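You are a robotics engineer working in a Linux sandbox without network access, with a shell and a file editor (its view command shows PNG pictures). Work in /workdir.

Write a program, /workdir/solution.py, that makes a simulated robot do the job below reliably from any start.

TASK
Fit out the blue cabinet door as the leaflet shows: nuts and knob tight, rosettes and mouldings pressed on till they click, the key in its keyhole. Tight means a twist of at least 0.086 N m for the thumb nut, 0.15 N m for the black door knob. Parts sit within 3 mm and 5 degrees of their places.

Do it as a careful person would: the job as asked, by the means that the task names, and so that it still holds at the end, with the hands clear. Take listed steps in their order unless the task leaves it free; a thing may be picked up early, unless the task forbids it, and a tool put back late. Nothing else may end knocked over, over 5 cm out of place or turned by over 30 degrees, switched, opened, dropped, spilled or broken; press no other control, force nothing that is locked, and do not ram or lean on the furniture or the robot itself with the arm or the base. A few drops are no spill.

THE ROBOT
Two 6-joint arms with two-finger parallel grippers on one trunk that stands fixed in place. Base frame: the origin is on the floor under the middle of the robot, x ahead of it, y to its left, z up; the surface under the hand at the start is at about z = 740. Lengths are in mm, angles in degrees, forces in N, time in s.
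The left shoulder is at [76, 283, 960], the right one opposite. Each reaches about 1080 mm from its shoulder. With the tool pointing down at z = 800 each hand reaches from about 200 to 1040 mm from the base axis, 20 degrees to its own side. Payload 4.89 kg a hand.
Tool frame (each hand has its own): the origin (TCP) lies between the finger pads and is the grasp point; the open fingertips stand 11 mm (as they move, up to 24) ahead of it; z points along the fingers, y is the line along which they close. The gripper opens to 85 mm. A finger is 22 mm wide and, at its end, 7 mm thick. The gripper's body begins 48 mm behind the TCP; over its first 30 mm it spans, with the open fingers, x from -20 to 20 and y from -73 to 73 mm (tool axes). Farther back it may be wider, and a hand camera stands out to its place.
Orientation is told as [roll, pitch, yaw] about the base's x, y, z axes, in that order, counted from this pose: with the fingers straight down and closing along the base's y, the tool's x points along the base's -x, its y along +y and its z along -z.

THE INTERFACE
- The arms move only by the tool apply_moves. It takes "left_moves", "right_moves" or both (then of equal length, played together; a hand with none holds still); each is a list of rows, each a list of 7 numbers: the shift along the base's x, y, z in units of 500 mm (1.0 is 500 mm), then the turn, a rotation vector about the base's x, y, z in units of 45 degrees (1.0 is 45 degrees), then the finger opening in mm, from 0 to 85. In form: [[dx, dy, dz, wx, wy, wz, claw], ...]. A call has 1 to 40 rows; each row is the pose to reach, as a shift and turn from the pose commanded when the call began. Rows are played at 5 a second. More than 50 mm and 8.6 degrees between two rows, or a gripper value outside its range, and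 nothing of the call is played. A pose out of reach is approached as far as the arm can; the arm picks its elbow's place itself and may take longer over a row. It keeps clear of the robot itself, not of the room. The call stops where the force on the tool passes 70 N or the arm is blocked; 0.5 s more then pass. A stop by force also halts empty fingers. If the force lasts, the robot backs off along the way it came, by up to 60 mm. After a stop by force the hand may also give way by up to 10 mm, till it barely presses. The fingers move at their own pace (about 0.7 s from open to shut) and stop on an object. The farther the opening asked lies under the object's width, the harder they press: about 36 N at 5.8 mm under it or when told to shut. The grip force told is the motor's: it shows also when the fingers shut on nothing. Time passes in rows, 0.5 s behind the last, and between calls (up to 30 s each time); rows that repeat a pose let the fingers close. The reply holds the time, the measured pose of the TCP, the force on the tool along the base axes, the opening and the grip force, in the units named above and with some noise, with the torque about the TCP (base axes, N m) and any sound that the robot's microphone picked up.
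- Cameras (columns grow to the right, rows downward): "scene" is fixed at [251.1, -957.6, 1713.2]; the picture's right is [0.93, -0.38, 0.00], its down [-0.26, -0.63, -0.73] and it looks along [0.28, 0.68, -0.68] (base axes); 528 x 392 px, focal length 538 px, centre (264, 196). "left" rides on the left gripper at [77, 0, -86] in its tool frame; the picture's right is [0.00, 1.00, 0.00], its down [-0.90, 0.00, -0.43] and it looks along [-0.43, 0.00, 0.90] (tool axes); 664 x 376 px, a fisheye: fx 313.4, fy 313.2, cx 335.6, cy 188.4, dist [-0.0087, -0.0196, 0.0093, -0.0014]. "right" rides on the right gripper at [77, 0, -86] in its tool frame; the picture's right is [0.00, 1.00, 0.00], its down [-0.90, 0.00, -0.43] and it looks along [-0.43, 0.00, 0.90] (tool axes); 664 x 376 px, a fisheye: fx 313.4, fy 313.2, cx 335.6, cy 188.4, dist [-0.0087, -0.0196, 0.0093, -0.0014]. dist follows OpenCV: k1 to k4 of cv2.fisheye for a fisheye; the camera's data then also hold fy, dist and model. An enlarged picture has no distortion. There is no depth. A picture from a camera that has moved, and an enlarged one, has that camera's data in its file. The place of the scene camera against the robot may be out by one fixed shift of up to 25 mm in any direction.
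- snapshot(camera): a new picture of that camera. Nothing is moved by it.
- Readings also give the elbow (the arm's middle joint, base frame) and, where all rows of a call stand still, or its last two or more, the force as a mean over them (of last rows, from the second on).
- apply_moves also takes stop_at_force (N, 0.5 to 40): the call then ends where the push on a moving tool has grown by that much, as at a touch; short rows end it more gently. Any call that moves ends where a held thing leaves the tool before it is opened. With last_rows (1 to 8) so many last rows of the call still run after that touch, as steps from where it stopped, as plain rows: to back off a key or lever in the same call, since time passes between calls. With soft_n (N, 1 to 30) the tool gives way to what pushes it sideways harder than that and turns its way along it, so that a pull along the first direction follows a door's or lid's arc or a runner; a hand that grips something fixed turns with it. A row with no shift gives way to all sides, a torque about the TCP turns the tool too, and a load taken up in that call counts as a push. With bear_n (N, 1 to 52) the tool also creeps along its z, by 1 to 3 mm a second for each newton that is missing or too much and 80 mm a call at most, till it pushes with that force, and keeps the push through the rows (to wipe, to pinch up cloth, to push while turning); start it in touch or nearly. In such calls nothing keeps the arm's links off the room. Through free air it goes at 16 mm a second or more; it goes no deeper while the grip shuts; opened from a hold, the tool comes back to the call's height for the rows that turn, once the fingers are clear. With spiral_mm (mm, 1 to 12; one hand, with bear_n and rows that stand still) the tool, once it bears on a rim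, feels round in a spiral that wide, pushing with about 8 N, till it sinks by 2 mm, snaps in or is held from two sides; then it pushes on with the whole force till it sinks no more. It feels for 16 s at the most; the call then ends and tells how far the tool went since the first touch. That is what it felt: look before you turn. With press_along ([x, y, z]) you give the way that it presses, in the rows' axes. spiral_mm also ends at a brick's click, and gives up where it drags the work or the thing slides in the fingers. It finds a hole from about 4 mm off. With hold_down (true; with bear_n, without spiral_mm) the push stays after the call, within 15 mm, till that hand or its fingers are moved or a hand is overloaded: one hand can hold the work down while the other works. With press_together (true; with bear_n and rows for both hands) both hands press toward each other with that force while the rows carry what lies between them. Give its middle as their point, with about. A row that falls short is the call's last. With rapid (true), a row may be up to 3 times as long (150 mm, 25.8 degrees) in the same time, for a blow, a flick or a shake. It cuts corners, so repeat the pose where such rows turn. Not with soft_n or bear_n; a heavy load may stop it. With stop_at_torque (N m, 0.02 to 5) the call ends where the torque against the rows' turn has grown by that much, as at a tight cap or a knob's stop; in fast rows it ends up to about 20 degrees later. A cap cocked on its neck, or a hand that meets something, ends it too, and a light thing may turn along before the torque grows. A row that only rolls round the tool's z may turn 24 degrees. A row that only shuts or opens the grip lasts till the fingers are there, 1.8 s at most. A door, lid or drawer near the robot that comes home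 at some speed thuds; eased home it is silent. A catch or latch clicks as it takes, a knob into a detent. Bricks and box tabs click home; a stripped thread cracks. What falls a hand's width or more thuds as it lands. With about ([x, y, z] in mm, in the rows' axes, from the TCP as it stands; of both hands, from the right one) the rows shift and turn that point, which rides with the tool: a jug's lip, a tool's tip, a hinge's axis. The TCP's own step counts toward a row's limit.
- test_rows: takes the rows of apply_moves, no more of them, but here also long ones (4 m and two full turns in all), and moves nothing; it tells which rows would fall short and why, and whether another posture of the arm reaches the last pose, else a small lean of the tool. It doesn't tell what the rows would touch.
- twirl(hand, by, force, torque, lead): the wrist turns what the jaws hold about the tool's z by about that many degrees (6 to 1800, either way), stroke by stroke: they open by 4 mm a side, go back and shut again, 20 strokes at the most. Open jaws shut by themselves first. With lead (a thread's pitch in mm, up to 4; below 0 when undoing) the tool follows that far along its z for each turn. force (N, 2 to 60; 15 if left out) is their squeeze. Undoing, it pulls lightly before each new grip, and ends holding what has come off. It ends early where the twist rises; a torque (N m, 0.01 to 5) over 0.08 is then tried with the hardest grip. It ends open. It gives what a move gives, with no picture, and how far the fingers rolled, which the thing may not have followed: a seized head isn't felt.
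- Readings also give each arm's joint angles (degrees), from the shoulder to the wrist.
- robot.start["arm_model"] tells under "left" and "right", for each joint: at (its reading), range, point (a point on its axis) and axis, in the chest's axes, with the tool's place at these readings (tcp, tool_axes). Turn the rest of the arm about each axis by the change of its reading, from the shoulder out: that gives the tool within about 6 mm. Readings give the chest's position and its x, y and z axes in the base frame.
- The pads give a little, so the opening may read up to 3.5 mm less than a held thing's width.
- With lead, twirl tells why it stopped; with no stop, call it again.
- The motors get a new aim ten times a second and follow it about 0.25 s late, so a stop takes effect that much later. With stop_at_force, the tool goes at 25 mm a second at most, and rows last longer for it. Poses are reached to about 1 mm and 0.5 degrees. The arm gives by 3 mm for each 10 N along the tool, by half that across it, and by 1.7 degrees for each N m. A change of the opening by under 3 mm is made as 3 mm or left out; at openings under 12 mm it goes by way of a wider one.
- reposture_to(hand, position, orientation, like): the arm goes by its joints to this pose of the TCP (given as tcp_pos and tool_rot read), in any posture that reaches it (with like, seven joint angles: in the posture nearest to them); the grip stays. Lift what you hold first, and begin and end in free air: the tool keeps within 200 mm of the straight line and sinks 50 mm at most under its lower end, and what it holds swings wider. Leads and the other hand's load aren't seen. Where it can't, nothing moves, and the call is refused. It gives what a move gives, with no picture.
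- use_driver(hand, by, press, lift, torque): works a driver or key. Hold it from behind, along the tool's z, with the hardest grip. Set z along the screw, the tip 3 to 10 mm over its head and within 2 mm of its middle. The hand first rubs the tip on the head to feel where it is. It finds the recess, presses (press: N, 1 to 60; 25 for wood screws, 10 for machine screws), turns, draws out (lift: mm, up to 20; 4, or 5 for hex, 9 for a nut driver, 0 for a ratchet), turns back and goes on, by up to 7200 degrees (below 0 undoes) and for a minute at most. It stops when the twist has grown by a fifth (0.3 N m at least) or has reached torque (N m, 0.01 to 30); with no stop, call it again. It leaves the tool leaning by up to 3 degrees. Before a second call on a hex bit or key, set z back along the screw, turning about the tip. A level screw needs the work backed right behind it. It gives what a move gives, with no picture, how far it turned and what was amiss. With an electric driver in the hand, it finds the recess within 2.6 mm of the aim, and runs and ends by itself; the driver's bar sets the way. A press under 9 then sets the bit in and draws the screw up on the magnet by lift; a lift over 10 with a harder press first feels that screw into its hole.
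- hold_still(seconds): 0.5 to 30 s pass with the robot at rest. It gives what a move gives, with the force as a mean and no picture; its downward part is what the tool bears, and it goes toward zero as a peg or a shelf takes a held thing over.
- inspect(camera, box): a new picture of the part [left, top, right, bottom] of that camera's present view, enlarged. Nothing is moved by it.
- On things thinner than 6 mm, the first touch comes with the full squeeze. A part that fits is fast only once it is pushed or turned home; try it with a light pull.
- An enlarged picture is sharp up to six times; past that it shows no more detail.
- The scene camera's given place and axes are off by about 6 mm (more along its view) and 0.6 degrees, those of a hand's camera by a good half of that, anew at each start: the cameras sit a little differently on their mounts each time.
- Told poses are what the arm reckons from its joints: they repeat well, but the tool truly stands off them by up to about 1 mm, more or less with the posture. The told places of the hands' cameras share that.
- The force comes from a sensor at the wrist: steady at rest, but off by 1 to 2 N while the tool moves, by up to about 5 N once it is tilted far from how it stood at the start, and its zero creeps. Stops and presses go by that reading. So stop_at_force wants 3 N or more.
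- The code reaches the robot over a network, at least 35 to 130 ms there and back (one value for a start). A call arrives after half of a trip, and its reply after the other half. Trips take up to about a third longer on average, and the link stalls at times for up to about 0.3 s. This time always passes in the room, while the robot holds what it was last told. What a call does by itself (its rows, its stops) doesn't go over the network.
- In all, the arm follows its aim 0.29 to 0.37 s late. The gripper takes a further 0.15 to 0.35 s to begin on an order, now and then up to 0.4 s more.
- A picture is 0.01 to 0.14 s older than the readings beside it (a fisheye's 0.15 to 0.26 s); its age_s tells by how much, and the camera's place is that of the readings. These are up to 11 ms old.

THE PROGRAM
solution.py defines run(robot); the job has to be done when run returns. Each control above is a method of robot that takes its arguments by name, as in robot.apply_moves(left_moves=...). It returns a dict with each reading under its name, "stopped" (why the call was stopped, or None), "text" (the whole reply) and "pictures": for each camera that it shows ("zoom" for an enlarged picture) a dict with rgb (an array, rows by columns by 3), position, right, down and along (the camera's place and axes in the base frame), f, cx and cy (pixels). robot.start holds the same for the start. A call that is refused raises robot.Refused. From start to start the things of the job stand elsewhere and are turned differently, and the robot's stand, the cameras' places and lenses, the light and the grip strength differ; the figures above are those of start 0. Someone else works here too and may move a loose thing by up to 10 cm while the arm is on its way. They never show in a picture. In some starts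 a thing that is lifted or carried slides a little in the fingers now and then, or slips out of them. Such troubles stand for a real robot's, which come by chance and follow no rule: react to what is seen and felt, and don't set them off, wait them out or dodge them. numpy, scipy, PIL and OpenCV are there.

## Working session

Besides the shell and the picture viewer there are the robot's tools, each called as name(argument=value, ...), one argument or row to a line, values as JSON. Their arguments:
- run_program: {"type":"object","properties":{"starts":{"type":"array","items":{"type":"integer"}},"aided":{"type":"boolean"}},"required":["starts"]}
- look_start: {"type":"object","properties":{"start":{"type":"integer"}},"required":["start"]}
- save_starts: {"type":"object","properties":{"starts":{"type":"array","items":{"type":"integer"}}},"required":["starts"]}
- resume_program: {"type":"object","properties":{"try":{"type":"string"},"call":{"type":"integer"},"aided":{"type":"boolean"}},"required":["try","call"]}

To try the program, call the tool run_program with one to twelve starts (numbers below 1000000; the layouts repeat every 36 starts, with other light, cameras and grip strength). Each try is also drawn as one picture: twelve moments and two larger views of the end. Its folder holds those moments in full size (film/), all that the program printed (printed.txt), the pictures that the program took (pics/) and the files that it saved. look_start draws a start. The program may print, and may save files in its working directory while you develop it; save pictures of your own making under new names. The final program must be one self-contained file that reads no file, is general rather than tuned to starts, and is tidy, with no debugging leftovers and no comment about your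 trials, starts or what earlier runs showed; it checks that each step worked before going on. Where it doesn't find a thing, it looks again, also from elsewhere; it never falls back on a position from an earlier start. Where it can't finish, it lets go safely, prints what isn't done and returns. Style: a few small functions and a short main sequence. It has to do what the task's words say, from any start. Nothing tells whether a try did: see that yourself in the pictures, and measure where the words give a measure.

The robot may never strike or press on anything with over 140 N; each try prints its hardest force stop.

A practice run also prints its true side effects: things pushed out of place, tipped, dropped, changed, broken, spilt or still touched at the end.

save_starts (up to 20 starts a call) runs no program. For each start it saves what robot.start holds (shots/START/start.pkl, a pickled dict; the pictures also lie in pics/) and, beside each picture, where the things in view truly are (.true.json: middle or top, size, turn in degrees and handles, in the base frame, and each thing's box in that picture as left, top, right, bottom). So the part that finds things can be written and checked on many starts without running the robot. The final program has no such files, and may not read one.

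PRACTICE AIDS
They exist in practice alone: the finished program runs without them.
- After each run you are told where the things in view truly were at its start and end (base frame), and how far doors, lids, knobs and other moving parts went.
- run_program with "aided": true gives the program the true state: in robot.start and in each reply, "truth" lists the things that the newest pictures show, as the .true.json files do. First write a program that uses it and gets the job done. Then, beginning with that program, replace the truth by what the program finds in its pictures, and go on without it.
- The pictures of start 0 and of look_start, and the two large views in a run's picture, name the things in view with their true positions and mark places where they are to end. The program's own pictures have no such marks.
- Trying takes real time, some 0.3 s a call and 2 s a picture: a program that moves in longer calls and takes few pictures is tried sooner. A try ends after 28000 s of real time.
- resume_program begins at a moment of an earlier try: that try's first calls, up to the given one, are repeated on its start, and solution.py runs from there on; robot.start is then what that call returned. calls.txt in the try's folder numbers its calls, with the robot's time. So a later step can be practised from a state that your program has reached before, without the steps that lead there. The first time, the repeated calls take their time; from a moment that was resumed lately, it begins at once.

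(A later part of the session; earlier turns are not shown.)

```bash
cd /workdir; cat src/c_view.py src/d_parts.py
```

```text
# ---------------------------------------------------------------- pictures

class View:
    """A picture with its camera."""

    def __init__(self, picture, error=np.eye(4), hand=None, opening=85, table_hue=(0, 0)):
        self.rgb = np.ascontiguousarray(picture['rgb'])
        self.told = np.eye(4)
        self.told[:3] = np.array([picture[name] for name in ('right', 'down', 'along', 'position')]).T
        self.camera = self.told @ error
        self.focal, self.centre = picture['f'], np.array([picture['cx'], picture['cy']])
        self.fisheye = picture.get('model') == 'fisheye'
        self.free = np.ones(self.rgb.shape[:2], np.uint8)
        self.table_hue = table_hue
        if hand is not None:
            self.hide(apply(hand, cloud([block(-22, 22, -76, 76, 47, 55)])))
            for side in (1, -1):
                tip = [finger(opening, side) + [x, -1.5 * side, -2] for x in (-2, 2)]
                root = [(x, side * y, 55) for x in (-22, 22) for y in (opening / 2 - 8, 76)]
                self.hide(apply(hand, np.vstack(tip + [root])))

    @cached_property
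    def shades(self):
        return cv2.GaussianBlur(np.sqrt(np.float32(self.rgb)), (0, 0), 0.9)

    @cached_property
    def logs(self):
        return np.log(cv2.GaussianBlur(np.float32(self.rgb), (0, 0), 0.9) + 8)

    @property
    def hues(self):
        return self.logs[..., :2] - self.logs[..., 1:]

    def paint(self, image, points, value):
        """Fills what the convex body round these points covers in the picture."""
        points = points[unit(points - self.eye) @ self.camera[:3, 2] > 0.1]
        if len(points):
            cv2.fillConvexPoly(image, cv2.convexHull(self.pixels(points).astype(np.int32)), value)

    def hide(self, points):
        self.paint(self.free, points, 0)

    def cover(self, obstacles):
        """For each pixel, the height under which the obstacles, the hand or the picture's border hide things."""
        heights = np.zeros(self.free.shape, np.float32)
        layers = [apply(place, rim(prism, z, 8)) for place, prisms in obstacles for prism in prisms
                  for z in np.arange(prism.top, prism.bottom, -5)]
        for layer in sorted(layers, key=lambda layer: layer[:, 2].min()):
            self.paint(heights, layer, layer[:, 2].min())
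        return np.where(np.pad(self.free[1:-1, 1:-1], 1), heights, np.inf)

    @property
    def eye(self):
        return self.camera[:3, 3]

    def pixels(self, points, camera=None):
        camera = self.camera if camera is None else camera
        local = (points - camera[:3, 3]) @ camera[:3, :3]
        if self.fisheye:
            return self.centre + self.focal * unit(local[..., :2]) * np.arccos(unit(local)[..., 2:])
        return self.centre + self.focal * local[..., :2] / np.maximum(local[..., 2:], 1)

    def sample(self, image, pixels, how=cv2.INTER_LINEAR):
        return cv2.remap(image, np.clip(pixels, -9, 9999).astype(np.float32), None, how)

    def sees(self, pixels):
        return self.sample(self.free, pixels, cv2.INTER_NEAREST) > 0

    def edges(self, pixels, normals, reach, colour):
        """How far along each normal the strongest edge within reach (pixels) lies, and its strength.

        colour: the weights of red, green and blue that should drop at the edge, or None for any change.
        """
        offsets = np.linspace(-1, 1, 33) * np.maximum(reach, 2)[:, None]
        probes = pixels[:, None] + offsets[..., None] * normals[:, None]
        drops = self.sample(self.shades, probes - 0.8 * normals[:, None], cv2.INTER_CUBIC) \
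            - self.sample(self.shades, probes + 0.8 * normals[:, None], cv2.INTER_CUBIC)
        steps = length(drops) if colour is None else drops @ unit(np.array(colour))
        best, each = steps.argmax(1), np.arange(len(steps))
        usable = (best % 32 > 0) & self.sees(probes + 3 * normals[:, None]).all(1) \
            & self.sees(probes - 3 * normals[:, None]).all(1)
        return offsets[each, best], steps[each, best] * usable


def grid(place, area, z, scale):
    """Points that cover an area of a frame's plane at the height z: rows along x, columns along y."""
    x = np.arange(area.x - area.half_x, area.x + area.half_x, scale)
    y = np.arange(area.y - area.half_y, area.y + area.half_y, scale)
    return apply(place, np.stack(np.broadcast_arrays(x[:, None], y[None], z), -1))


def strokes(*loops):
    """Each point of some closed loops, paired with one a little farther along its loop."""
    return np.vstack([np.stack([loop, loop + 0.1 * (np.roll(loop, -1, 0) - np.roll(loop, 1, 0))], 1) for loop in loops])


def fit_edges(views, outline, placing, start, reaches, colour=None, stiffness=0.02):
    """Finds the values that lay a model's edges on those of the pictures.

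    outline(eye) gives strokes in the model's frame, counter-clockwise as seen from that point; placing(values, view)
    gives the model's frame and the camera's. Returns the values and the share of the visible edge that was found.
    """
    values, share = np.array(start, float), 0
    for reach in reaches:
        slopes, misses, strengths, visible = [], [], [], 0
        for view in views:
            place, camera = placing(values, view)
            points, farther = np.swapaxes(outline(apply(inverse(place), [camera[:3, 3]])[0]), 0, 1)

            def pixels(trial, points=points):
                model, lens = placing(trial, view)
                return view.pixels(apply(model, points), lens)

            at = pixels(values)
            normals = unit(pixels(values, farther) - at)[:, ::-1] * [-1, 1]
            zoom = view.focal / np.maximum((apply(place, points) - camera[:3, 3]) @ camera[:3, 2], 1)
            offset, strength = view.edges(at, normals, reach * zoom, colour)
            moves = [((pixels(values + 0.05 * nudge) - at) * normals).sum(1) / 0.05 for nudge in np.eye(len(values))]
            slopes.append(np.stack(moves, 1) / zoom[:, None])
            misses.append(offset / zoom)
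            strengths.append(strength)
            visible += view.sees(at[:, None]).sum()
        slopes, misses = np.vstack(slopes), np.concatenate(misses)
        trust, change = np.clip(np.concatenate(strengths) - 0.2, 0, 1), np.zeros(len(values))
        for tolerance in reach * np.array([1, 0.5, 0.25, 0.15, 0.15, 0.15]):
            weighted = slopes.T * trust / (1 + ((misses - slopes @ change) / tolerance) ** 2)
            change = np.linalg.solve(weighted @ slopes + stiffness * np.eye(len(values)),
                                     weighted @ misses - stiffness * (values - start))
        values += change
        share = trust @ (np.abs(misses - slopes @ change) < 0.4 * reach) / max(visible, 20)
    return values, share


def rough_door(views):
    """The door's frame, to a few mm, from where the pictures show a blue frame of its size."""
    points, votes, best = grid(np.eye(4), block(300, 1100, -500, 500, 0, 0), DOOR_TOP, 2.0), 0, []
    for view in views:
        colours = view.sample(view.rgb, view.pixels(points)).astype(float)
        seen = view.sees(view.pixels(points)) & (colours.sum(2) > 120)
        blue = (colours[..., 2] - colours[..., 0]) / (colours.sum(2) + 30)
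        if seen.any():
            votes = votes + seen * np.where(blue - np.median(blue[seen]) > 0.08, 1, -1) * (1 if view.fisheye else 0.5)
    for yaw in range(-30, 31, 2):
        x, y, _ = np.moveaxis(np.abs(grid(frame(yaw=-yaw), block(-220, 221, -220, 221, 0, 0), 0, 2.0)), -1, 0)
        shape = 2.0 * ((x < 115) & (y < 150) & ((x > 51) | (y > 89))) - ((x < 130) & (y < 165))
        score = cv2.filter2D(votes.astype(np.float32), -1, shape.astype(np.float32), borderType=cv2.BORDER_CONSTANT)
        best.append((score.max(), *points.reshape(-1, 3)[score.argmax()], yaw))
    return frame(*max(best)[1:])


DOOR_EDGE = strokes(rim(block(-115, 115, -150, 150, 0, 0), 0))
WINDOW_EDGES = strokes(rim(block(-60, 60, -98, 98, 0, 0), 0), rim(block(-51, 51, -89, 89, 0, 0), -5))
DOOR_EDGES = np.vstack([DOOR_EDGE, WINDOW_EDGES])


def calibrate(views, door):
    """The door's frame, the camera's error on its mount and the fit's share, from one hand's pictures of the door."""
    def placing(values, view):
        return door @ frame(values[0], values[1], 0, values[2]), view.told @ frames(values[3:])

    values, _ = fit_edges(views, lambda eye: DOOR_EDGE, placing, np.zeros(9), (14, 10, 6, 3))
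    values, share = fit_edges(views, lambda eye: DOOR_EDGES, placing, values, (1.5, 1, 0.8))
    return placing(values, views[0])[0], frames(values[3:]), share


def door_shift(view, door):
    """By how much the door seems shifted from its frame in one close picture, which the arm's own error causes."""
    values, _ = fit_edges([view], lambda eye: DOOR_EDGES, lambda shift, view: (frame(*shift) @ door, view.camera),
                          np.zeros(2), (2, 1.2, 0.8), stiffness=1)
    return frame(*values)


def find_leaflet(views, door):
    """The frame of the middle of the leaflet's foot, from where bright paper of its outline borders on darker."""
    best = np.array([190.0, 0, 0])
    for spread, steps, margin in (((72, 200, 20), (8, 8, 2.5), 9), ((9, 9, 3), (1.5, 1.5, 0.5), 2.5)):
        trials = best + np.array(list(itertools.product(*[np.arange(-s, s + 0.1, d) for s, d in zip(spread, steps)])))
        sheets = door @ frames(np.insert(trials, 2, np.array([[TABLE - DOOR_TOP, 0, 0]]).T, 1)) @ SHEET
        inside, outside = ([(0, y, m) for y in np.linspace(-190, 190, 14)]
                           + [(0, s * (LEAFLET_WIDTH / 2 - m), z) for s in (1, -1) for z in np.linspace(20, 200, 7)]
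                           for m in (margin, -margin))
        score = 0
        for view in views:
            inner, outer = view.pixels(apply(sheets, inside)), view.pixels(apply(sheets, outside))
            white = view.logs.min(2)
            step = np.clip(view.sample(white, inner) - view.sample(white, outer), -0.15, 0.15)
            score = score + (step * view.sees(inner) * view.sees(outer)).sum(1)
        best = trials[score.argmax()]
    return door @ frame(best[0], best[1], TABLE - DOOR_TOP, best[2])


# ---------------------------------------------------------------- shapes

UNDERSIDE = frame(roll=180)


def lathe(*profile):
    return cloud([disc(radius, z, z) for radius, z in profile], 1.0)


def box(*spans):
    return np.array(list(itertools.product(*spans)), float)


def circle(radius, x=0, y=0):
    return rim(disc(radius, 0, 0, x, y), 0)


def oblong(x0, x1, y0, y1):
    return rim(block(x0, x1, y0, y1, 0, 0), 0, 1.5)


def directions(count):
    """Unit vectors, evenly spread."""
    z, turn = (np.arange(count) + 0.5) * 2 / count - 1, np.arange(count) * np.pi * (3 - np.sqrt(5))
    return np.c_[np.sqrt(1 - z ** 2) * np.cos(turn), np.sqrt(1 - z ** 2) * np.sin(turn), z]


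SIGHTS, DOWNS = directions(300), cKDTree(directions(3000))
NEAREST_SIGHT = cKDTree(SIGHTS).query(unit(box(*[range(-20, 21)] * 3)))[1].reshape(41, 41, 41)


def silhouette(bodies, eye):
    """Strokes round the convex bodies that these sets of points span, as seen together from the eye."""
    along = unit(bodies[0].mean(0) - eye)
    across = unit(np.cross(along, [0.8, 0.6, 0.01]))

    def flat(points):
        local = (points - eye) @ np.c_[across, np.cross(across, along), along]
        return np.float32(local[:, :2] / local[:, 2:])

    hulls = [body[cv2.convexHull(flat(body), returnPoints=False).ravel()] for body in bodies]
    edges = []
    for hull in hulls:
        edge = strokes(resample(hull, 1.5))
        for other in (flat(other) for other in hulls if other is not hull):
            edge = edge[[cv2.pointPolygonTest(other, point.tolist(), True) < -0.003 for point in flat(edge[:, 0])]]
        edges.append(edge)
    return np.vstack(edges)


class Shape:
    """A part's whole form: convex bodies, flat faces (each a frame with its loops) and blind holes in the underside."""

    def __init__(self, bodies, faces=(), sockets=()):
        self.bodies, self.sockets = bodies, sockets
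        self.faces = [*faces, *[(UNDERSIDE, [circle(2.9, x)[::-2]]) for x in sockets]]
        corners = np.vstack([body[ConvexHull(body).simplices] for body in bodies])
        areas = length(np.cross(corners[:, 1] - corners[:, 0], corners[:, 2] - corners[:, 0])) / 2
        picks = RANDOM.choice(len(areas), int(min(1.5 * areas.sum(), 12000)), p=areas / areas.sum())
        self.skin = np.einsum('ni,nij->nj', RANDOM.dirichlet([1, 1, 1], len(picks)), corners[picks])
        self.hull = np.vstack(bodies)[ConvexHull(np.vstack(bodies)).vertices]
        self.size, self.middle = np.ptp(self.hull, axis=0), self.skin.mean(0)
        self.radius = length(self.hull - self.middle).max()

    @cached_property
    def outlines(self):
        """For each of the SIGHTS, strokes along the edges that show from there."""
        result = []
        for eye in self.middle + 260 * SIGHTS:
            facing = [(face, loops) for face, loops in self.faces if unit(eye - face[:3, 3]) @ face[:3, 2] > 0.25]
            edges = np.vstack([silhouette(self.bodies, eye)] + [apply(face, strokes(*loops)) for face, loops in facing])
            result.append(edges[np.linspace(0, len(edges) - 1, 60).astype(int)])
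        return np.float32(result)

    @cached_property
    def rests(self):
        """For each of the DOWNS in the part's frame, where 'down' comes to point when it is let go on a level top."""
        downs, spokes = DOWNS.data, self.hull - self.middle
        for step in np.geomspace(0.06, 0.004, 110):
            low = spokes[(downs @ spokes.T).argmax(1)]
            downs = unit(downs - step * unit(low - (low * downs).sum(1)[:, None] * downs))
        return np.where(downs[:, 2:] < -0.99, DOWN, downs)

    def settled(self, places, doubt=1):
        """The frames, tipped over as the part would tip: the worst way that so many nearby tilts lead to."""
        ends = self.rests[DOWNS.query(-places[:, 2, :3], doubt)[1].reshape(len(places), -1)]
        downs = np.einsum('nij,nj->ni', places[:, :3, :3], ends[np.arange(len(ends)), ends[..., 2].argmax(1)])
        pivots = apply(places, self.hull[(places[:, 2, :3] @ self.hull.T).argmin(1), None])
        tips = np.tile(np.eye(4), (len(places), 1, 1))
        tips[:, :3, :3] = Rotation.from_rotvec(unit(np.cross(downs, DOWN))
                                               * np.arccos(np.clip(downs @ DOWN, -1, 1))[:, None]).as_matrix()
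        tips[:, :3, 3] = (pivots - apply(tips, pivots))[:, 0]
        return self.stood(tips @ places, pivots[:, 0, 2])

    def stood(self, places, level):
        """The frames, raised or lowered till the part's lowest point is at the level."""
        places = places.copy()
        places[..., 2, 3] += level - self.bottom(places)
        return places

    def bottom(self, places):
        return (places[..., 2, :3] @ self.hull.T).min(-1) + places[..., 2, 3]


# ---------------------------------------------------------------- parts

# step: weights of log red, green and blue that make the step from the table to the material about 1 or more.
# edge: weights of the colours that drop most sharply at its edge.
# least, most: the range of its red-to-green and green-to-blue log ratios, counted from the table's.
Material = namedtuple('Material', 'step edge least most')
BRASS = Material((3, 0, -3), (1, 0, -1), (0.08, 0.38), (0.5, 2))
WOOD = Material((6, 0, -6), (1, 0, -1), (0.13, 0.13), (0.33, 0.4))
CREAM = Material((2, 3, 2), (1, 1, 1), (-0.1, -0.12), (0.17, 0.3))
RED = Material((4, -4, 0), (1, -1, 0), (0.25, -0.3), (1, 0.1))
BLACK = Material((11.5, -26, 11.5), (-1, -1, -1), (-0.15, -0.2), (0.25, 0.25))
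STEEL = Material(None, None, (-0.15, -0.2), (0.2, 0.3))

LEANS = (0, -15, -28, 15, 28)  # of a hand that takes an upright part


class Grip(namedtuple('Grip', 'hand width flaw')):
    """The hand's frame in the part's, the width between the fingers, and how much speaks against it."""

    @property
    def opening(self):
        return min(max(round(self.width) + 6, 14), 85)


@dataclass(eq=False)
class Kind:
    """What one sort of part is like, in a frame at the middle of its underside."""
    name: str
    material: Material
    period: int  # the turn after which it looks the same, 0 if it is round
    shape: Shape
    solid: list  # prisms that cover it
    mark: Prism = None  # the outline by which it is sought on the table, between two heights
    rims: list = ()  # the sharp edges by which it is measured from above
    domes: list = ()  # and the rounded pieces
    width: float = 0  # what the fingers close on
    pinch: float = 0  # how high their tips go
    holds: list = (np.eye(4),)  # where they may take it

    def outline(self, eye):
        return np.vstack([strokes(loop) for loop in self.rims] + ([silhouette(self.domes, eye)] if self.domes else []))

    def grips(self, leans=(0,)):
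        """The grips in which it is fitted. A leaning hand pinches by a corner."""
        yaws = range(0, 360, 180 if self.period and self is not PANEL else 15)
        hands = [frame(0, 0, self.pinch + 3 * np.sin(np.radians(abs(lean))), 0, lean)
                 @ frame(-8 * np.sign(lean), 0, fingertip(self.width)) for lean in leans]
        return [Grip(hold @ frame(yaw=yaw) @ hand, self.width, 0.5 * abs(hold[0, 3]))
                for hold in self.holds for yaw in yaws for hand in hands]


def moulding(name, half, dowel):
    crest = ((-7, 9), (-5, 12.2), (0, 13), (5, 12.2), (7, 9))
    top = np.array([(s * half, s * y, z) for s in (1, -1) for y, z in ((-9, 9), *crest, (9, 9))], float)
    faces = [(UNDERSIDE, [oblong(-half, half, -9, 9)])] \
        + [(frame(0, 9 * s, 4.5, roll=-90 * s), [oblong(-half, half, -4.5, 4.5)]) for s in (1, -1)] \
        + [(frame(half * s, 0, 4.5, pitch=90 * s), [oblong(-4.5, 4.5, -9, 9)]) for s in (1, -1)]
    shape = Shape([box((-half, half), (-9, 9), (0, 9)), top[np.abs(top[:, 1]) < 9]], faces, (dowel, -dowel))
    return Kind(name, CREAM, 180, shape, [block(-half, half, -9, 9, 0, 13)], block(-half, half, -9, 9, 10, 10),
                rims=[resample(top, 1.5)], width=18, pinch=2,
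                holds=[frame(x) for x in (0, 18, -18, 36, -36, 54, -54, 72, -72) if abs(x) < half - 10])


def hinge():
    knuckle = [apply(frame(0, 18, 6, pitch=90), lathe(*profile))
               for profile in (((5.8, -26), (5.8, 26)), ((1.5, -33), (3.5, -30), (3.5, 30), (1.5, 33)))]
    bodies = [box((-35.8, 35.8), (-23.1, 12.6), (0, 3))] + knuckle
    holes = [circle(2.7, x)[::-1] for x in (22, -22)]
    faces = [(frame(0, -6, 3), holes), (frame(0, -6, 0, pitch=180), holes + [oblong(-35.8, 35.8, -17.1, 18.6)])]
    return Kind('hinge', BRASS, 360, Shape(bodies, faces),
                [block(-36, 36, -24, 12, 0, 3), block(-33, 33, 12, 24, 0, 12)], block(-35, 35, -24, 23, 3, 6),
                rims=[hole + [0, -6, 1.5] for hole in holes], domes=bodies, width=12, pinch=4,
                holds=[frame(x, 18) for x in (0, 12, -12)])


def key():
    bow = frame(z=46, roll=90)
    bodies = [lathe((1.2, 0), (3, 2), (2.8, 35)), lathe((3, 22), (4.2, 24), (3, 26)),  # shaft and collar
              box((0, 11), (-1.5, 1.5), (3, 11)), apply(bow, lathe((12, -2), (12, 2)))]  # bit and bow
    faces = [(bow @ frame(z=2 * s, pitch=90 - 90 * s), [circle(12), circle(3.5, 0, 3.5)[::-2]]) for s in (1, -1)]
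    solid = [block(-3, 3, -3, 3, 0, 34), block(0, 11, -2, 2, 3, 11), block(-12, 12, -2, 2, 34, 58)]
    return Kind('key', STEEL, 360, Shape(bodies, faces), solid, width=4, pinch=39)


def turned(name, material, profiles, solid, mark, dome, pinch, bore=0):
    """A round part, with a hole right through it or a blind one."""
    (foot, _), (_, top) = profiles[0][0], profiles[-1][-1]
    holes = [circle(bore)[::-1]] if bore else []
    faces = [(UNDERSIDE, [circle(foot), *holes])] + [(frame(z=top), [hole]) for hole in holes]
    shape = Shape([lathe(*profile) for profile in profiles], faces, () if bore else (0,))
    return Kind(name, material, 0, shape, solid, mark, domes=[lathe(*dome)], width=2 * solid[0].corner, pinch=pinch)


HINGE, SHORT, LONG = hinge(), moulding('short moulding', 50, 30), moulding('long moulding', 88, 60)
NUT = turned('thumb nut', BRASS, [((8.2, 0), (9, 3), (9, 14), (5.5, 18), (0.1, 20))],
             [disc(9, 0, 15), disc(6, 0, 20)], disc(9, 3, 12), ((8.3, 6), (9, 12), (5.5, 17), (2, 20)), 5.4)
PLATE = turned('backplate', BRASS, [((17, 0), (17, 6.5), (14, 8), (3.5, 9))],
               [disc(17, 0, 9)], disc(17, 2, 7), ((17, 0), (17, 6.5), (14, 8)), 1.5, bore=3.5)
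KNOB = turned('knob', BLACK, [((11, 0), (11, 3), (7, 6)), ((7, 6), (7, 11)),
                              ((7, 11), (16, 18), (16, 26), (15, 28), (8, 31.3), (0.1, 32))],
              [disc(16, 0, 32)], disc(15, 22, 27), ((15, 23), (15, 27), (8, 31.5)), 13)
ROSETTE = turned('rosette', CREAM, [((13, 0), (13, 14), (3, 15.5))],
                 [disc(13, 0, 16)], disc(13, 14, 14), ((13, 0), (13, 14)), 3)
BOARD = block(-97.5, 97.5, -59.5, 59.5, 0, 4)
PANEL = Kind('panel', RED, 180, Shape([box((-97.5, 97.5), (-59.5, 59.5), (0, 4)), lathe((16, 4), (16, 16))]),
             [BOARD, disc(16, 0, 18)], BOARD._replace(bottom=4), rims=[rim(BOARD, 4)], width=32, pinch=6)
KEY = key()
KEY_TIP = frame(-4, 0, 8, pitch=5)  # the key stands in its holder, leaning toward its bit
WOOD_BLOCK, WOOD_CORNERS = block(-28, 28, -22, 22, 0, 22), box((-28, 28), (-22, 22), (0, 22))
HOLDER = Kind('key holder', WOOD, 180, Shape([WOOD_CORNERS]),
              [WOOD_BLOCK, block(-12, 12, -4, 4, 0, 66)], WOOD_BLOCK._replace(bottom=22), domes=[WOOD_CORNERS])
UPRIGHT_KINDS = [HINGE, NUT, PLATE, KNOB, PANEL, ROSETTE, SHORT, LONG, HOLDER]

# The leaflet's steps. entry: how far above its seat a part meets its stud, dowel or hole. rest: how far above it
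# the part stops before it is screwed or pressed home.
Seat = namedtuple('Seat', 'kind place entry rest')
SEATS = [Seat(HINGE, frame(103, y, 0, -90), 13, 0) for y in (85, -85)] \
    + [Seat(NUT, frame(*stud, 3), 10, 5) for stud in STUDS] \
    + [Seat(PLATE, frame(*KNOB_STUD), 18, 0), Seat(KNOB, frame(*KNOB_STUD, 9), 9, 6.2)] \
    + [Seat(PANEL, frame(0, 0, -5, 90), 13, 0)] \
    + [Seat(ROSETTE, frame(*corner), 8, 1.3) for corner in CORNERS] \
    + [Seat(SHORT, frame(0, y), 8, 1.3) for y in (102, -102)] \
    + [Seat(LONG, frame(x, 0, 0, 90), 8, 1.3) for x in (64, -64)] \
    + [Seat(KEY, frame(*KEYHOLE, -16, -90, pitch=1), 17, 0)]
THREADS = {NUT: 0.12, KNOB: 0.2}  # the twist to tighten with, N m
PUSHES = {ROSETTE: 25, SHORT: 35, LONG: 35}  # N


@dataclass(eq=False)
class Part:
    kind: Kind
    place: np.ndarray
    quality: float = 0.0  # how well the pictures bear it out
    sure: bool = False  # whether it is known which way up it lies
    examined: bool = False  # whether it was placed from pictures all round

    @property
    def at(self):
        return self.place[:3, 3]

    @property
    def middle(self):
        return apply(self.place, [self.kind.shape.middle])[0]

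    @property
    def bottom(self):
        return self.kind.shape.bottom(self.place)

    @property
    def upright(self):
        """Whether it stands the right way up on the table."""
        return self.kind in UPRIGHT_KINDS and self.place[2, 2] > 0.9999 and abs(self.at[2] - TABLE) < 0.1

    def matches(self, other):
        """Whether the other is this part again. If so, its frame is turned the way round that this one's is."""
        turn = poses_of(inverse(self.place) @ other.place)[5]
        rest = wrap(turn, self.kind.period) if self.kind.period else 0
        if other.kind is not self.kind or length(other.at - self.at) > 5 or abs(rest) > 8:
            return False
        other.place = other.place @ frame(yaw=rest - turn)
        return True

    def covers(self, other):
        """Whether, seen from above, some of the other's outline lies inside this one's."""
        outline = apply(inverse(self.place) @ other.place, probes(other.kind.mark, 4)[0])
        outline[:, 2] = self.kind.mark.top
        return distance(self.kind.mark, outline).min() <= 0
```

```bash
cd /workdir; cat src/e_upright.py src/f_anyhow.py
```

```text
# ---------------------------------------------------------------- finding parts that stand upright on the table

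def probes(mark, margin=3.0):
    """Pairs of points just inside and just outside an outline, as many on each side."""
    if mark.corner:
        turn = np.linspace(0, 2 * np.pi, 24, endpoint=False)
        normals = np.c_[np.cos(turn), np.sin(turn)]
        points = normals * mark.corner
    else:
        normals = np.repeat([(1, 0), (0, 1), (-1, 0), (0, -1)], 8, 0)
        half = np.array([mark.half_x, mark.half_y])
        points = normals * half + np.abs(normals[:, ::-1]) * (half - 4) * np.tile(np.linspace(-1, 1, 8), 4)[:, None]
    return [np.c_[points + side * margin * normals + [mark.x, mark.y], np.zeros(len(points))] for side in (-1, 1)]


def candidates(view, kind, hues, door, area=WORK_AREA, scale=2.0):
    """Where on the table an outline of this kind has its material inside and a step to something else all round."""
    mark, material = kind.mark, kind.material
    layers = [view.pixels(grid(door, area, TABLE - DOOR_TOP + z, scale)) for z in {mark.bottom, mark.top}]
    seen = np.all([view.sees(layer) for layer in layers], 0)
    matching = cv2.inRange(hues, material.least, material.most)
    fits = np.all([view.sample(matching, layer) > 127 for layer in layers], 0)
    if not (seen & fits).any():
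        return
    level = np.min([view.sample(view.logs @ np.float32(material.step), layer) for layer in layers], 0)
    size, pad = int(2 * mark.half_y / scale) + 5, int(125 / scale)
    smooth = cv2.blur(np.where(seen, level, np.median(level[seen])), (size // 2, size // 2))
    cells = np.argwhere(seen & (cv2.morphologyEx(smooth, cv2.MORPH_TOPHAT, np.ones((size, size))) > 0.4)
                        & (cv2.blur(np.float32(fits), (size // 2, size // 2)) > 0.3))
    inside, outside = (np.pad(np.where(seen, layer, np.nan), pad, constant_values=np.nan)
                       for layer in (level - 9 * ~fits, level))
    stride, turns, scores = [inside.shape[1], 1], np.arange(0, 180 if kind.period else 1, 200 / mark.half_x), []
    for yaw in turns:
        offsets = np.int64(np.rint(apply(frame(yaw=yaw), probes(mark))[..., :2] / scale)) @ stride
        inner, outer = ((cells + pad) @ stride)[:, None] + offsets[:, None]
        step = inside.ravel()[inner] - outside.ravel()[outer]
        scores.append(np.nansum(np.clip(2.5 * step - 1.25, -1, 1) + 0.02 * np.clip(step, 0, 4), 1) / step.shape[1])
    score, turn = np.max(scores, 0), turns[np.argmax(scores, 0)]
    for _ in range(8):
        if not len(score) or score.max() < 0.35:
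            return
        best = score.argmax()
        x, y = cells[best] * scale + [area.x - area.half_x, area.y - area.half_y]
        yield Part(kind, door @ frame(x, y, TABLE - DOOR_TOP, turn[best]), score[best])
        score[length(cells - cells[best]) * scale < (7 if kind is KNOB else 1.5 * mark.half_y + 5)] = 0


def measure(view, kind, place, reach=4.0):
    """Slides and turns a part from this frame onto the picture's edges. Its quality tells how well they fit."""
    fine = max(0.8, 2 * length(place[:3, 3] - view.eye) / view.focal)

    def placing(values, view):
        return place @ frame(values[0], values[1], 0, values[2] if kind.period else 0), view.camera

    values, share = fit_edges([view], kind.outline, placing, np.zeros(3), np.geomspace(max(reach, fine), fine, 4),
                              kind.material.edge)
    return Part(kind, placing(values, view)[0], share)


def certainty(view, part):
    """Under 1 for a knob without the glint that tells it from a shadow, or a moulding whose length is in doubt."""
    if part.kind is KNOB:
        points = apply(part.place, np.vstack([rim(disc(radius, 0, 0), 25) for radius in (4, 8, 12)]))
        brightness = view.sample(view.logs, view.pixels(points)[None]).mean(2)
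        return 1 if brightness.max() - np.median(brightness) > 0.5 else 0.7
    if part.kind not in (SHORT, LONG):
        return 1
    along = np.arange(-84, 85, 4)
    middle, *sides = view.pixels(apply(part.place, [[(x, y, 10) for x in along] for y in (0, 14, -14)]))[:, None]
    level = view.logs @ np.float32(CREAM.step)
    strip = (view.sample(level, middle) - np.min([view.sample(level, side) for side in sides], 0) > 0.8)[0]
    seen, beyond = view.sees(middle)[0], np.abs(np.abs(along) - 58) < 4
    if part.kind is LONG:
        return 1 if (strip & seen).sum() * 4 > 108 else 0.5
    return 0.5 if (strip & seen & beyond).sum() > 1 else 1 if seen[beyond].all() else 0.8


def refutes(view, part):
    """Whether the picture shows, along a good share of the part's outline, that it isn't there."""
    mark = part.kind.mark
    inner, outer = probes(mark)
    points = [inner - mark.bottom * DOWN, inner - mark.top * DOWN, outer, outer - mark.top * DOWN]
    pixels = view.pixels(apply(part.place, points))
    inside, outside = view.sample(view.logs @ np.float32(part.kind.material.step), pixels).reshape(2, 2, -1).min(1)
    return (view.sees(pixels).all(0) & (inside - outside < 0.25)).mean() > 0.3


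def table_hues(view, door):
    pixels = view.pixels(grid(door, WORK_AREA, TABLE - DOOR_TOP, 6))
    return view.sample(view.hues, pixels)[view.sees(pixels)]


def detect(view, door):
    """What may be parts that stand upright on the table."""
    table = table_hues(view, door)
    if not len(table):
        return []
    hues = view.hues - np.median(table, 0)
    found = []
    for rough in [part for kind in UPRIGHT_KINDS for part in candidates(view, kind, hues, door)]:
        ways = [measure(view, rough.kind, rough.place @ frame(yaw=yaw))
                for yaw in ((0, 180) if rough.kind is HINGE else (0,))]
        part = max(ways, key=lambda way: way.quality)
        part.quality = (part.quality + rough.quality) / 2 * certainty(view, part)
        found.append(part)
    return found


def best_apart(parts):
    """The best of the parts that don't overlap; a large one goes before the small ones that its pieces resemble."""
    def merit(part):
        return part.quality + 0.15 * np.log(part.kind.mark.half_x * part.kind.mark.half_y)

    kept = []
    for part in sorted(parts, key=merit, reverse=True):
        if not any(part.covers(other) or other.covers(part) for other in kept):
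            kept.append(part)
    return kept


# ---------------------------------------------------------------- finding a part that may lie any way up

class Scan:
    """A picture, made ready for scoring many frames of one kind of part near a point."""

    def __init__(self, view, kind, point, obstacles):
        self.view, self.shape, self.nearness = view, kind.shape, {}
        self.zoom = view.focal / length(point - view.eye)
        shades = cv2.GaussianBlur(np.sqrt(view.rgb + np.float32(15)), (0, 0), 1.4)
        dx, dy = (125 * cv2.Sobel(shades, cv2.CV_32F, *order) for order in ((1, 0), (0, 1)))
        edges = cv2.Canny(np.int16(dx), np.int16(dy), 90, 180, L2gradient=True) > 0
        turn = np.degrees(np.arctan2((2 * dx * dy).sum(2), (dx * dx - dy * dy).sum(2))) / 2 + 90
        gaps = (np.uint8(~edges | (np.abs(wrap(turn - way, 180)) > 16)) for way in range(0, 180, 15))
        self.distances = [cv2.convertScaleAbs(cv2.distanceTransform(gap, cv2.DIST_L2, 3), alpha=5) for gap in gaps]
        hues = np.float32(view.hues - view.table_hue)
        self.foreign = np.int8(30) * (cv2.inRange(hues, kind.material.least, kind.material.most).ravel() == 0)
        self.light = view.logs.mean(2).ravel()
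        self.cover = view.cover(obstacles).ravel()

    def near(self, spread):
        """For edges that run in each of 12 directions: by how many percent each pixel is nearer to one than its
        neighbours are."""
        if spread not in self.nearness:
            bell = np.float32(100 * np.exp(-(np.arange(256) / 5 / max(spread * self.zoom, 1.3)) ** 2))
            layers, size = (bell[distances] for distances in self.distances), int(self.zoom * (8 + 4 * spread))
            excess = [np.int8(np.rint(layer - cv2.blur(layer, (size, size)))) for layer in layers]
            self.nearness = {spread: np.ravel(excess)}
        return self.nearness[spread]

    def project(self, places, points):
        """Column, row and height of the points at each of the frames."""
        lens = np.c_[self.view.focal * np.eye(3, 2), np.r_[self.view.centre, 1]] @ inverse(self.view.camera)[:3]
        rows = np.float32(np.concatenate([lens @ places, places[:, 2:3]], 1))
        x, y, depth, height = np.swapaxes(rows[..., :3] @ np.swapaxes(points, -1, -2) + rows[..., 3:], 0, 1)
        return x / depth, y / depth, height

    def cells(self, x, y):
        rows, columns = self.view.free.shape
        return np.int32(np.clip(y + 0.5, 0, rows - 1)) * columns + np.int32(np.clip(x + 0.5, 0, columns - 1))

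    def socket(self, places, x):
        """1 where a hole in the underside shows dark, -1 where it doesn't, 0 where it can't be seen."""
        ring = np.float32([(x + r * a, r * b, 0) for r in (1.4, 4.6) for a, b in ((1, 0), (0, 1), (-1, 0), (0, -1))])
        *pixels, height = self.project(places, ring)
        cells = self.cells(*pixels)
        dark = np.sort(self.light[cells[:, 4:]], 1)[:, 1] - self.light[cells[:, :4]].mean(1)
        facing = (unit(places[:, :3, 3] - self.view.eye) * places[:, :3, 2]).sum(1) > 0.3
        return np.clip(10 * dark - 1.5, -1, 1) * facing * (self.cover[cells] < height + 3).all(1)

    def score(self, places, spread, every):
        """How well the part's edges, at each frame, lie within the spread of the picture's, with its colour inside."""
        sights = np.einsum('nij,ni->nj', places[:, :3, :3], self.view.eye - places[:, :3, 3]) - self.shape.middle
        outlines = self.shape.outlines[NEAREST_SIGHT[tuple(np.int32(20.5 + 20 * unit(sights)).T)], ::every]
        x, y, height = self.project(places, outlines.reshape(len(places), -1, 3))
        dx, dy, x, y = x[:, 1::2] - x[:, ::2], y[:, 1::2] - y[:, ::2], x[:, ::2], y[:, ::2]
        cells, way = self.cells(x, y), np.int32(np.arctan2(dy, dx) * np.float32(12 / np.pi) + 24.5) % 12
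        inward = np.float32(1.5 * self.zoom) / (np.hypot(dx, dy) + 1e-6)
        inside = self.cells(x + dy * inward, y - dx * inward)
        merit = self.near(spread)[way * len(self.cover) + cells] - self.foreign[inside]
        score = np.where(self.cover[cells] < height[:, ::2] + 3, merit, 10).mean(1) / 100
        if spread <= 1 and self.shape.sockets:
            score += 0.08 * np.mean([self.socket(places, x) for x in self.shape.sockets], 0)
        sunk = np.clip(TABLE - 0.5 - height.min(1), 0, 9)
        return score - 0.1 * sunk + 0.02 * places[:, 2, 2]  # a tie goes to the right way up


def scores(scans, places, spread, every=1):
    return np.concatenate([np.mean([scan.score(batch, spread, every) for scan in scans], 0)
                           for batch in np.array_split(places, len(places) // 2000 + 1)])


def about_middle(shape, changes):
    return frame(*shape.middle) @ frames(changes) @ frame(*-shape.middle)


def climb(scans, places, spread, rounds):
    """Nudges each frame at random toward a better score. Returns the frames and their scores, the best first."""
    shape, every, each = scans[0].shape, 2 if spread > 1 else 1, np.arange(len(places))
    levers = np.array([np.delete(shape.size, axis).max() / 2 for axis in range(3)])
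    for _ in range(rounds):
        size = (len(places), 11, 6)
        nudges = RANDOM.normal(0, spread, size) * RANDOM.choice([0.15, 0.4, 1], size[:2])[..., None] \
            * (RANDOM.random(size) < 0.5) * np.r_[1 + shape.size / 80, 57 / levers]
        nudges[:, 0] = 0
        trials = places[:, None] @ about_middle(shape, nudges)
        merits = scores(scans, trials.reshape(-1, 4, 4), spread, every).reshape(size[:2])
        places, best = trials[each, merits.argmax(1)], merits.max(1)
    return places[np.argsort(-best)], -np.sort(-best)


def scatter(shape, point, radius, door, count=20000):
    """Random frames in which a part might lie within the radius of a point: on the table, the door or other parts."""
    postures = np.vstack([shape.rests[::10], np.repeat(np.r_[np.eye(3), -np.eye(3)], [15, 15, 15, 15, 15, 90], 0)])
    downs = unit(RANDOM.choice(postures, count) + RANDOM.normal(0, 0.2, (count, 3)) * (RANDOM.random((count, 1)) < 0.4))
    turns = np.c_[np.arctan2(-downs[:, 1], -downs[:, 2]), np.arcsin(downs[:, 0]), RANDOM.uniform(-np.pi, np.pi, count)]
    upturned = np.float32(shape.stood(frames(np.c_[0 * turns, np.degrees(turns)]) @ frame(*-shape.middle), 0))
    for _ in range(5 + int(radius ** 2 / 200)):
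        spots = point + RANDOM.uniform(-radius, radius, (count, 3))
        on_door = (np.abs(apply(inverse(door), spots))[:, :2] < (130, 165)).all(1) & (RANDOM.random(count) < 0.7)
        spots[:, 2] = np.where(on_door, DOOR_TOP, TABLE) + RANDOM.uniform(0, 25, count) * (RANDOM.random(count) < 0.3)
        places = upturned.copy()
        places[:, :3, 3] += spots
        yield places


def likely_places(scans, batches, obstacles, count):
    """Rough frames for the part, grown from the best of many, that lie apart and inside no known thing."""
    shape = scans[0].shape

    def sift(places, apart, most):
        middles, kept = apply(places, [shape.middle])[:, 0], []
        for index in np.flatnonzero(clearance(middles, obstacles) > 1):
            if len(kept) < most and (length(middles[kept] - middles[index]) < 12).sum() < apart:
                kept.append(index)
        return places[kept]

    places = np.vstack([batch[np.argsort(-scores(scans, batch, 4, 5))[:len(batch) // 20]] for batch in batches])
    places = places[np.argsort(-scores(scans, places, 4))]
    for spread, rounds, most in ((4, 10, 400), (2, 16, 160), (1, 16, 60)):
        places = sift(places, most // count + 1, most)
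        if len(places):
            places, _ = climb(scans, places, spread, rounds)
    return sift(places, 1, count) if count > 1 else sift(places, 6, 6)


def best_place(scans, places):
    """The frame that fits best, grown from these and from the same turned over or slid along, and its score."""
    shape = scans[0].shape
    turns = [(0, 0, 0, roll, *way) for roll in (0, 90, 180, 270) for way in ((0, 0), (0, 180), (90, 0), (-90, 0))]
    slides = np.arange(-0.5, 0.5, 4 / shape.radius)[:, None] * shape.radius * np.eye(6)[shape.size.argmax()]
    places, _ = climb(scans, np.vstack([places, *(places[:2, None] @ about_middle(shape, [*turns, *slides]))]), 2, 8)
    places, _ = climb(scans, places, 1, 15)
    places, merits = climb(scans, places[:12], 0.5, 25)
    return places[0], merits[0]


def steadied(shape, place):
    """A measured frame, put right where the part evidently rests on the table or the door."""
    rest = shape.settled(place[None])[0]
    if rest[2, :3] @ place[2, :3] > np.cos(np.radians(6)):
        for level in (TABLE, DOOR_TOP):
            if -3 < shape.bottom(place) - level < 2.4:
                rest[:2, 3] += (apply(place, [shape.middle]) - apply(rest, [shape.middle]))[0, :2]
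                return shape.stood(rest if rest[2, 2] > 0.9999 else place, level)
    return place


def bit_first(scans, place):
    """The frame of a key whose bit is hidden in a slot, turned so that the bit is where the slot shows dark."""
    ways, slot = np.array([place, place @ frame(yaw=180)]), np.float32(box((6, 7.5, 9), (-0.5, 0.5), (15,)))
    return ways[sum(scan.light[scan.cells(*scan.project(ways, slot)[:2])].mean(1) for scan in scans).argmin()]


def closings(part):
    """The yaws at which level fingers meet the part squarely."""
    is_round = not part.kind.period or part.kind is PANEL
    axes = part.place[:3, (2, 0) if is_round else np.argsort(-part.kind.shape.size)].T
    x, y, _ = next(axis for axis in axes if abs(axis[2]) < 0.97)
    return np.degrees(np.arctan2(y, x)) + np.arange(0, 360, 30 if is_round and abs(axes[0, 2]) >= 0.97 else 90)


def contact(x, y, z):
    """For a surface in the frame of the fingertips: its middle and width between the pads, and how deep in them it
    is held. None if they don't meet it well inside their edges and opposite each other."""
    margin = np.minimum(11 - np.abs(x), z)
    x, y, z, margin = (values[margin > 0] for values in (x, y, z, margin))
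    if len(x) < 40:
        return None
    sides = [y < y.min() + 0.25, y > y.max() - 0.25]
    depth = min(margin[side].mean() for side in sides)
    askew = np.hypot(*[values[sides[0]].mean() - values[sides[1]].mean() for values in (x, z)])
    if depth > 1 and askew < 4 + 0.15 * np.ptp(y) and 3 < np.ptp(y) < 78:
        return (y.min() + y.max()) / 2, np.ptp(y), min(depth, 5) - 0.2 * askew
    return None


def pinches(part):
    """Grips with level fingers, at any lean, that get a sound hold on the part as it lies."""
    grips, skin = [], part.kind.shape.skin
    skin = apply(part.place, skin[np.abs(skin[:, 2] - 23) > 11] if part.kind is KEY else skin)  # not by a key's shaft
    for yaw, lean in itertools.product(closings(part), (-40, -28, -15, 0, 15, 28, 40, 50, 60)):
        base, tilt = frame(*part.middle[:2], part.bottom, yaw), frame(pitch=lean)
        level = apply(inverse(base), skin)
        x, y, z = np.float32(apply(inverse(tilt), level).T)
        alongs = np.linspace(level[:, 0].min(), level[:, 0].max(), int(np.clip(np.ptp(level[:, 0]) / 2.2, 11, 27)))
        for along, height in itertools.product(alongs, np.arange(0.5, level[:, 2].max() - 2.5, 3.5)):
            tip = apply(inverse(tilt), [(along, 0, height)])[0] - [11 * np.sign(lean), 0, 0]
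            if held := contact(x - tip[0], y, z - tip[2]):
                hand = base @ tilt @ frame(tip[0], held[0], tip[2] + fingertip(held[1]))
                grip = Grip(inverse(part.place) @ hand, held[1], 8 * (5 - held[2]) + 0.2 * np.hypot(along, held[0]))
                balls = gripper(grip.opening)
                way = apply(hand, balls[:, :3]) + np.array([0, 5, 12, 25])[:, None, None] * -DOWN
                if (clearance(way, [(part.place, part.kind.solid)]) > balls[:, 3] + 0.5).all():
                    grips.append(grip)
    usual = part.kind.grips(LEANS) if part.upright else []
    return [each[index] for each in (usual, grips) for index in RANDOM.permutation(len(each))[:1500]]
```

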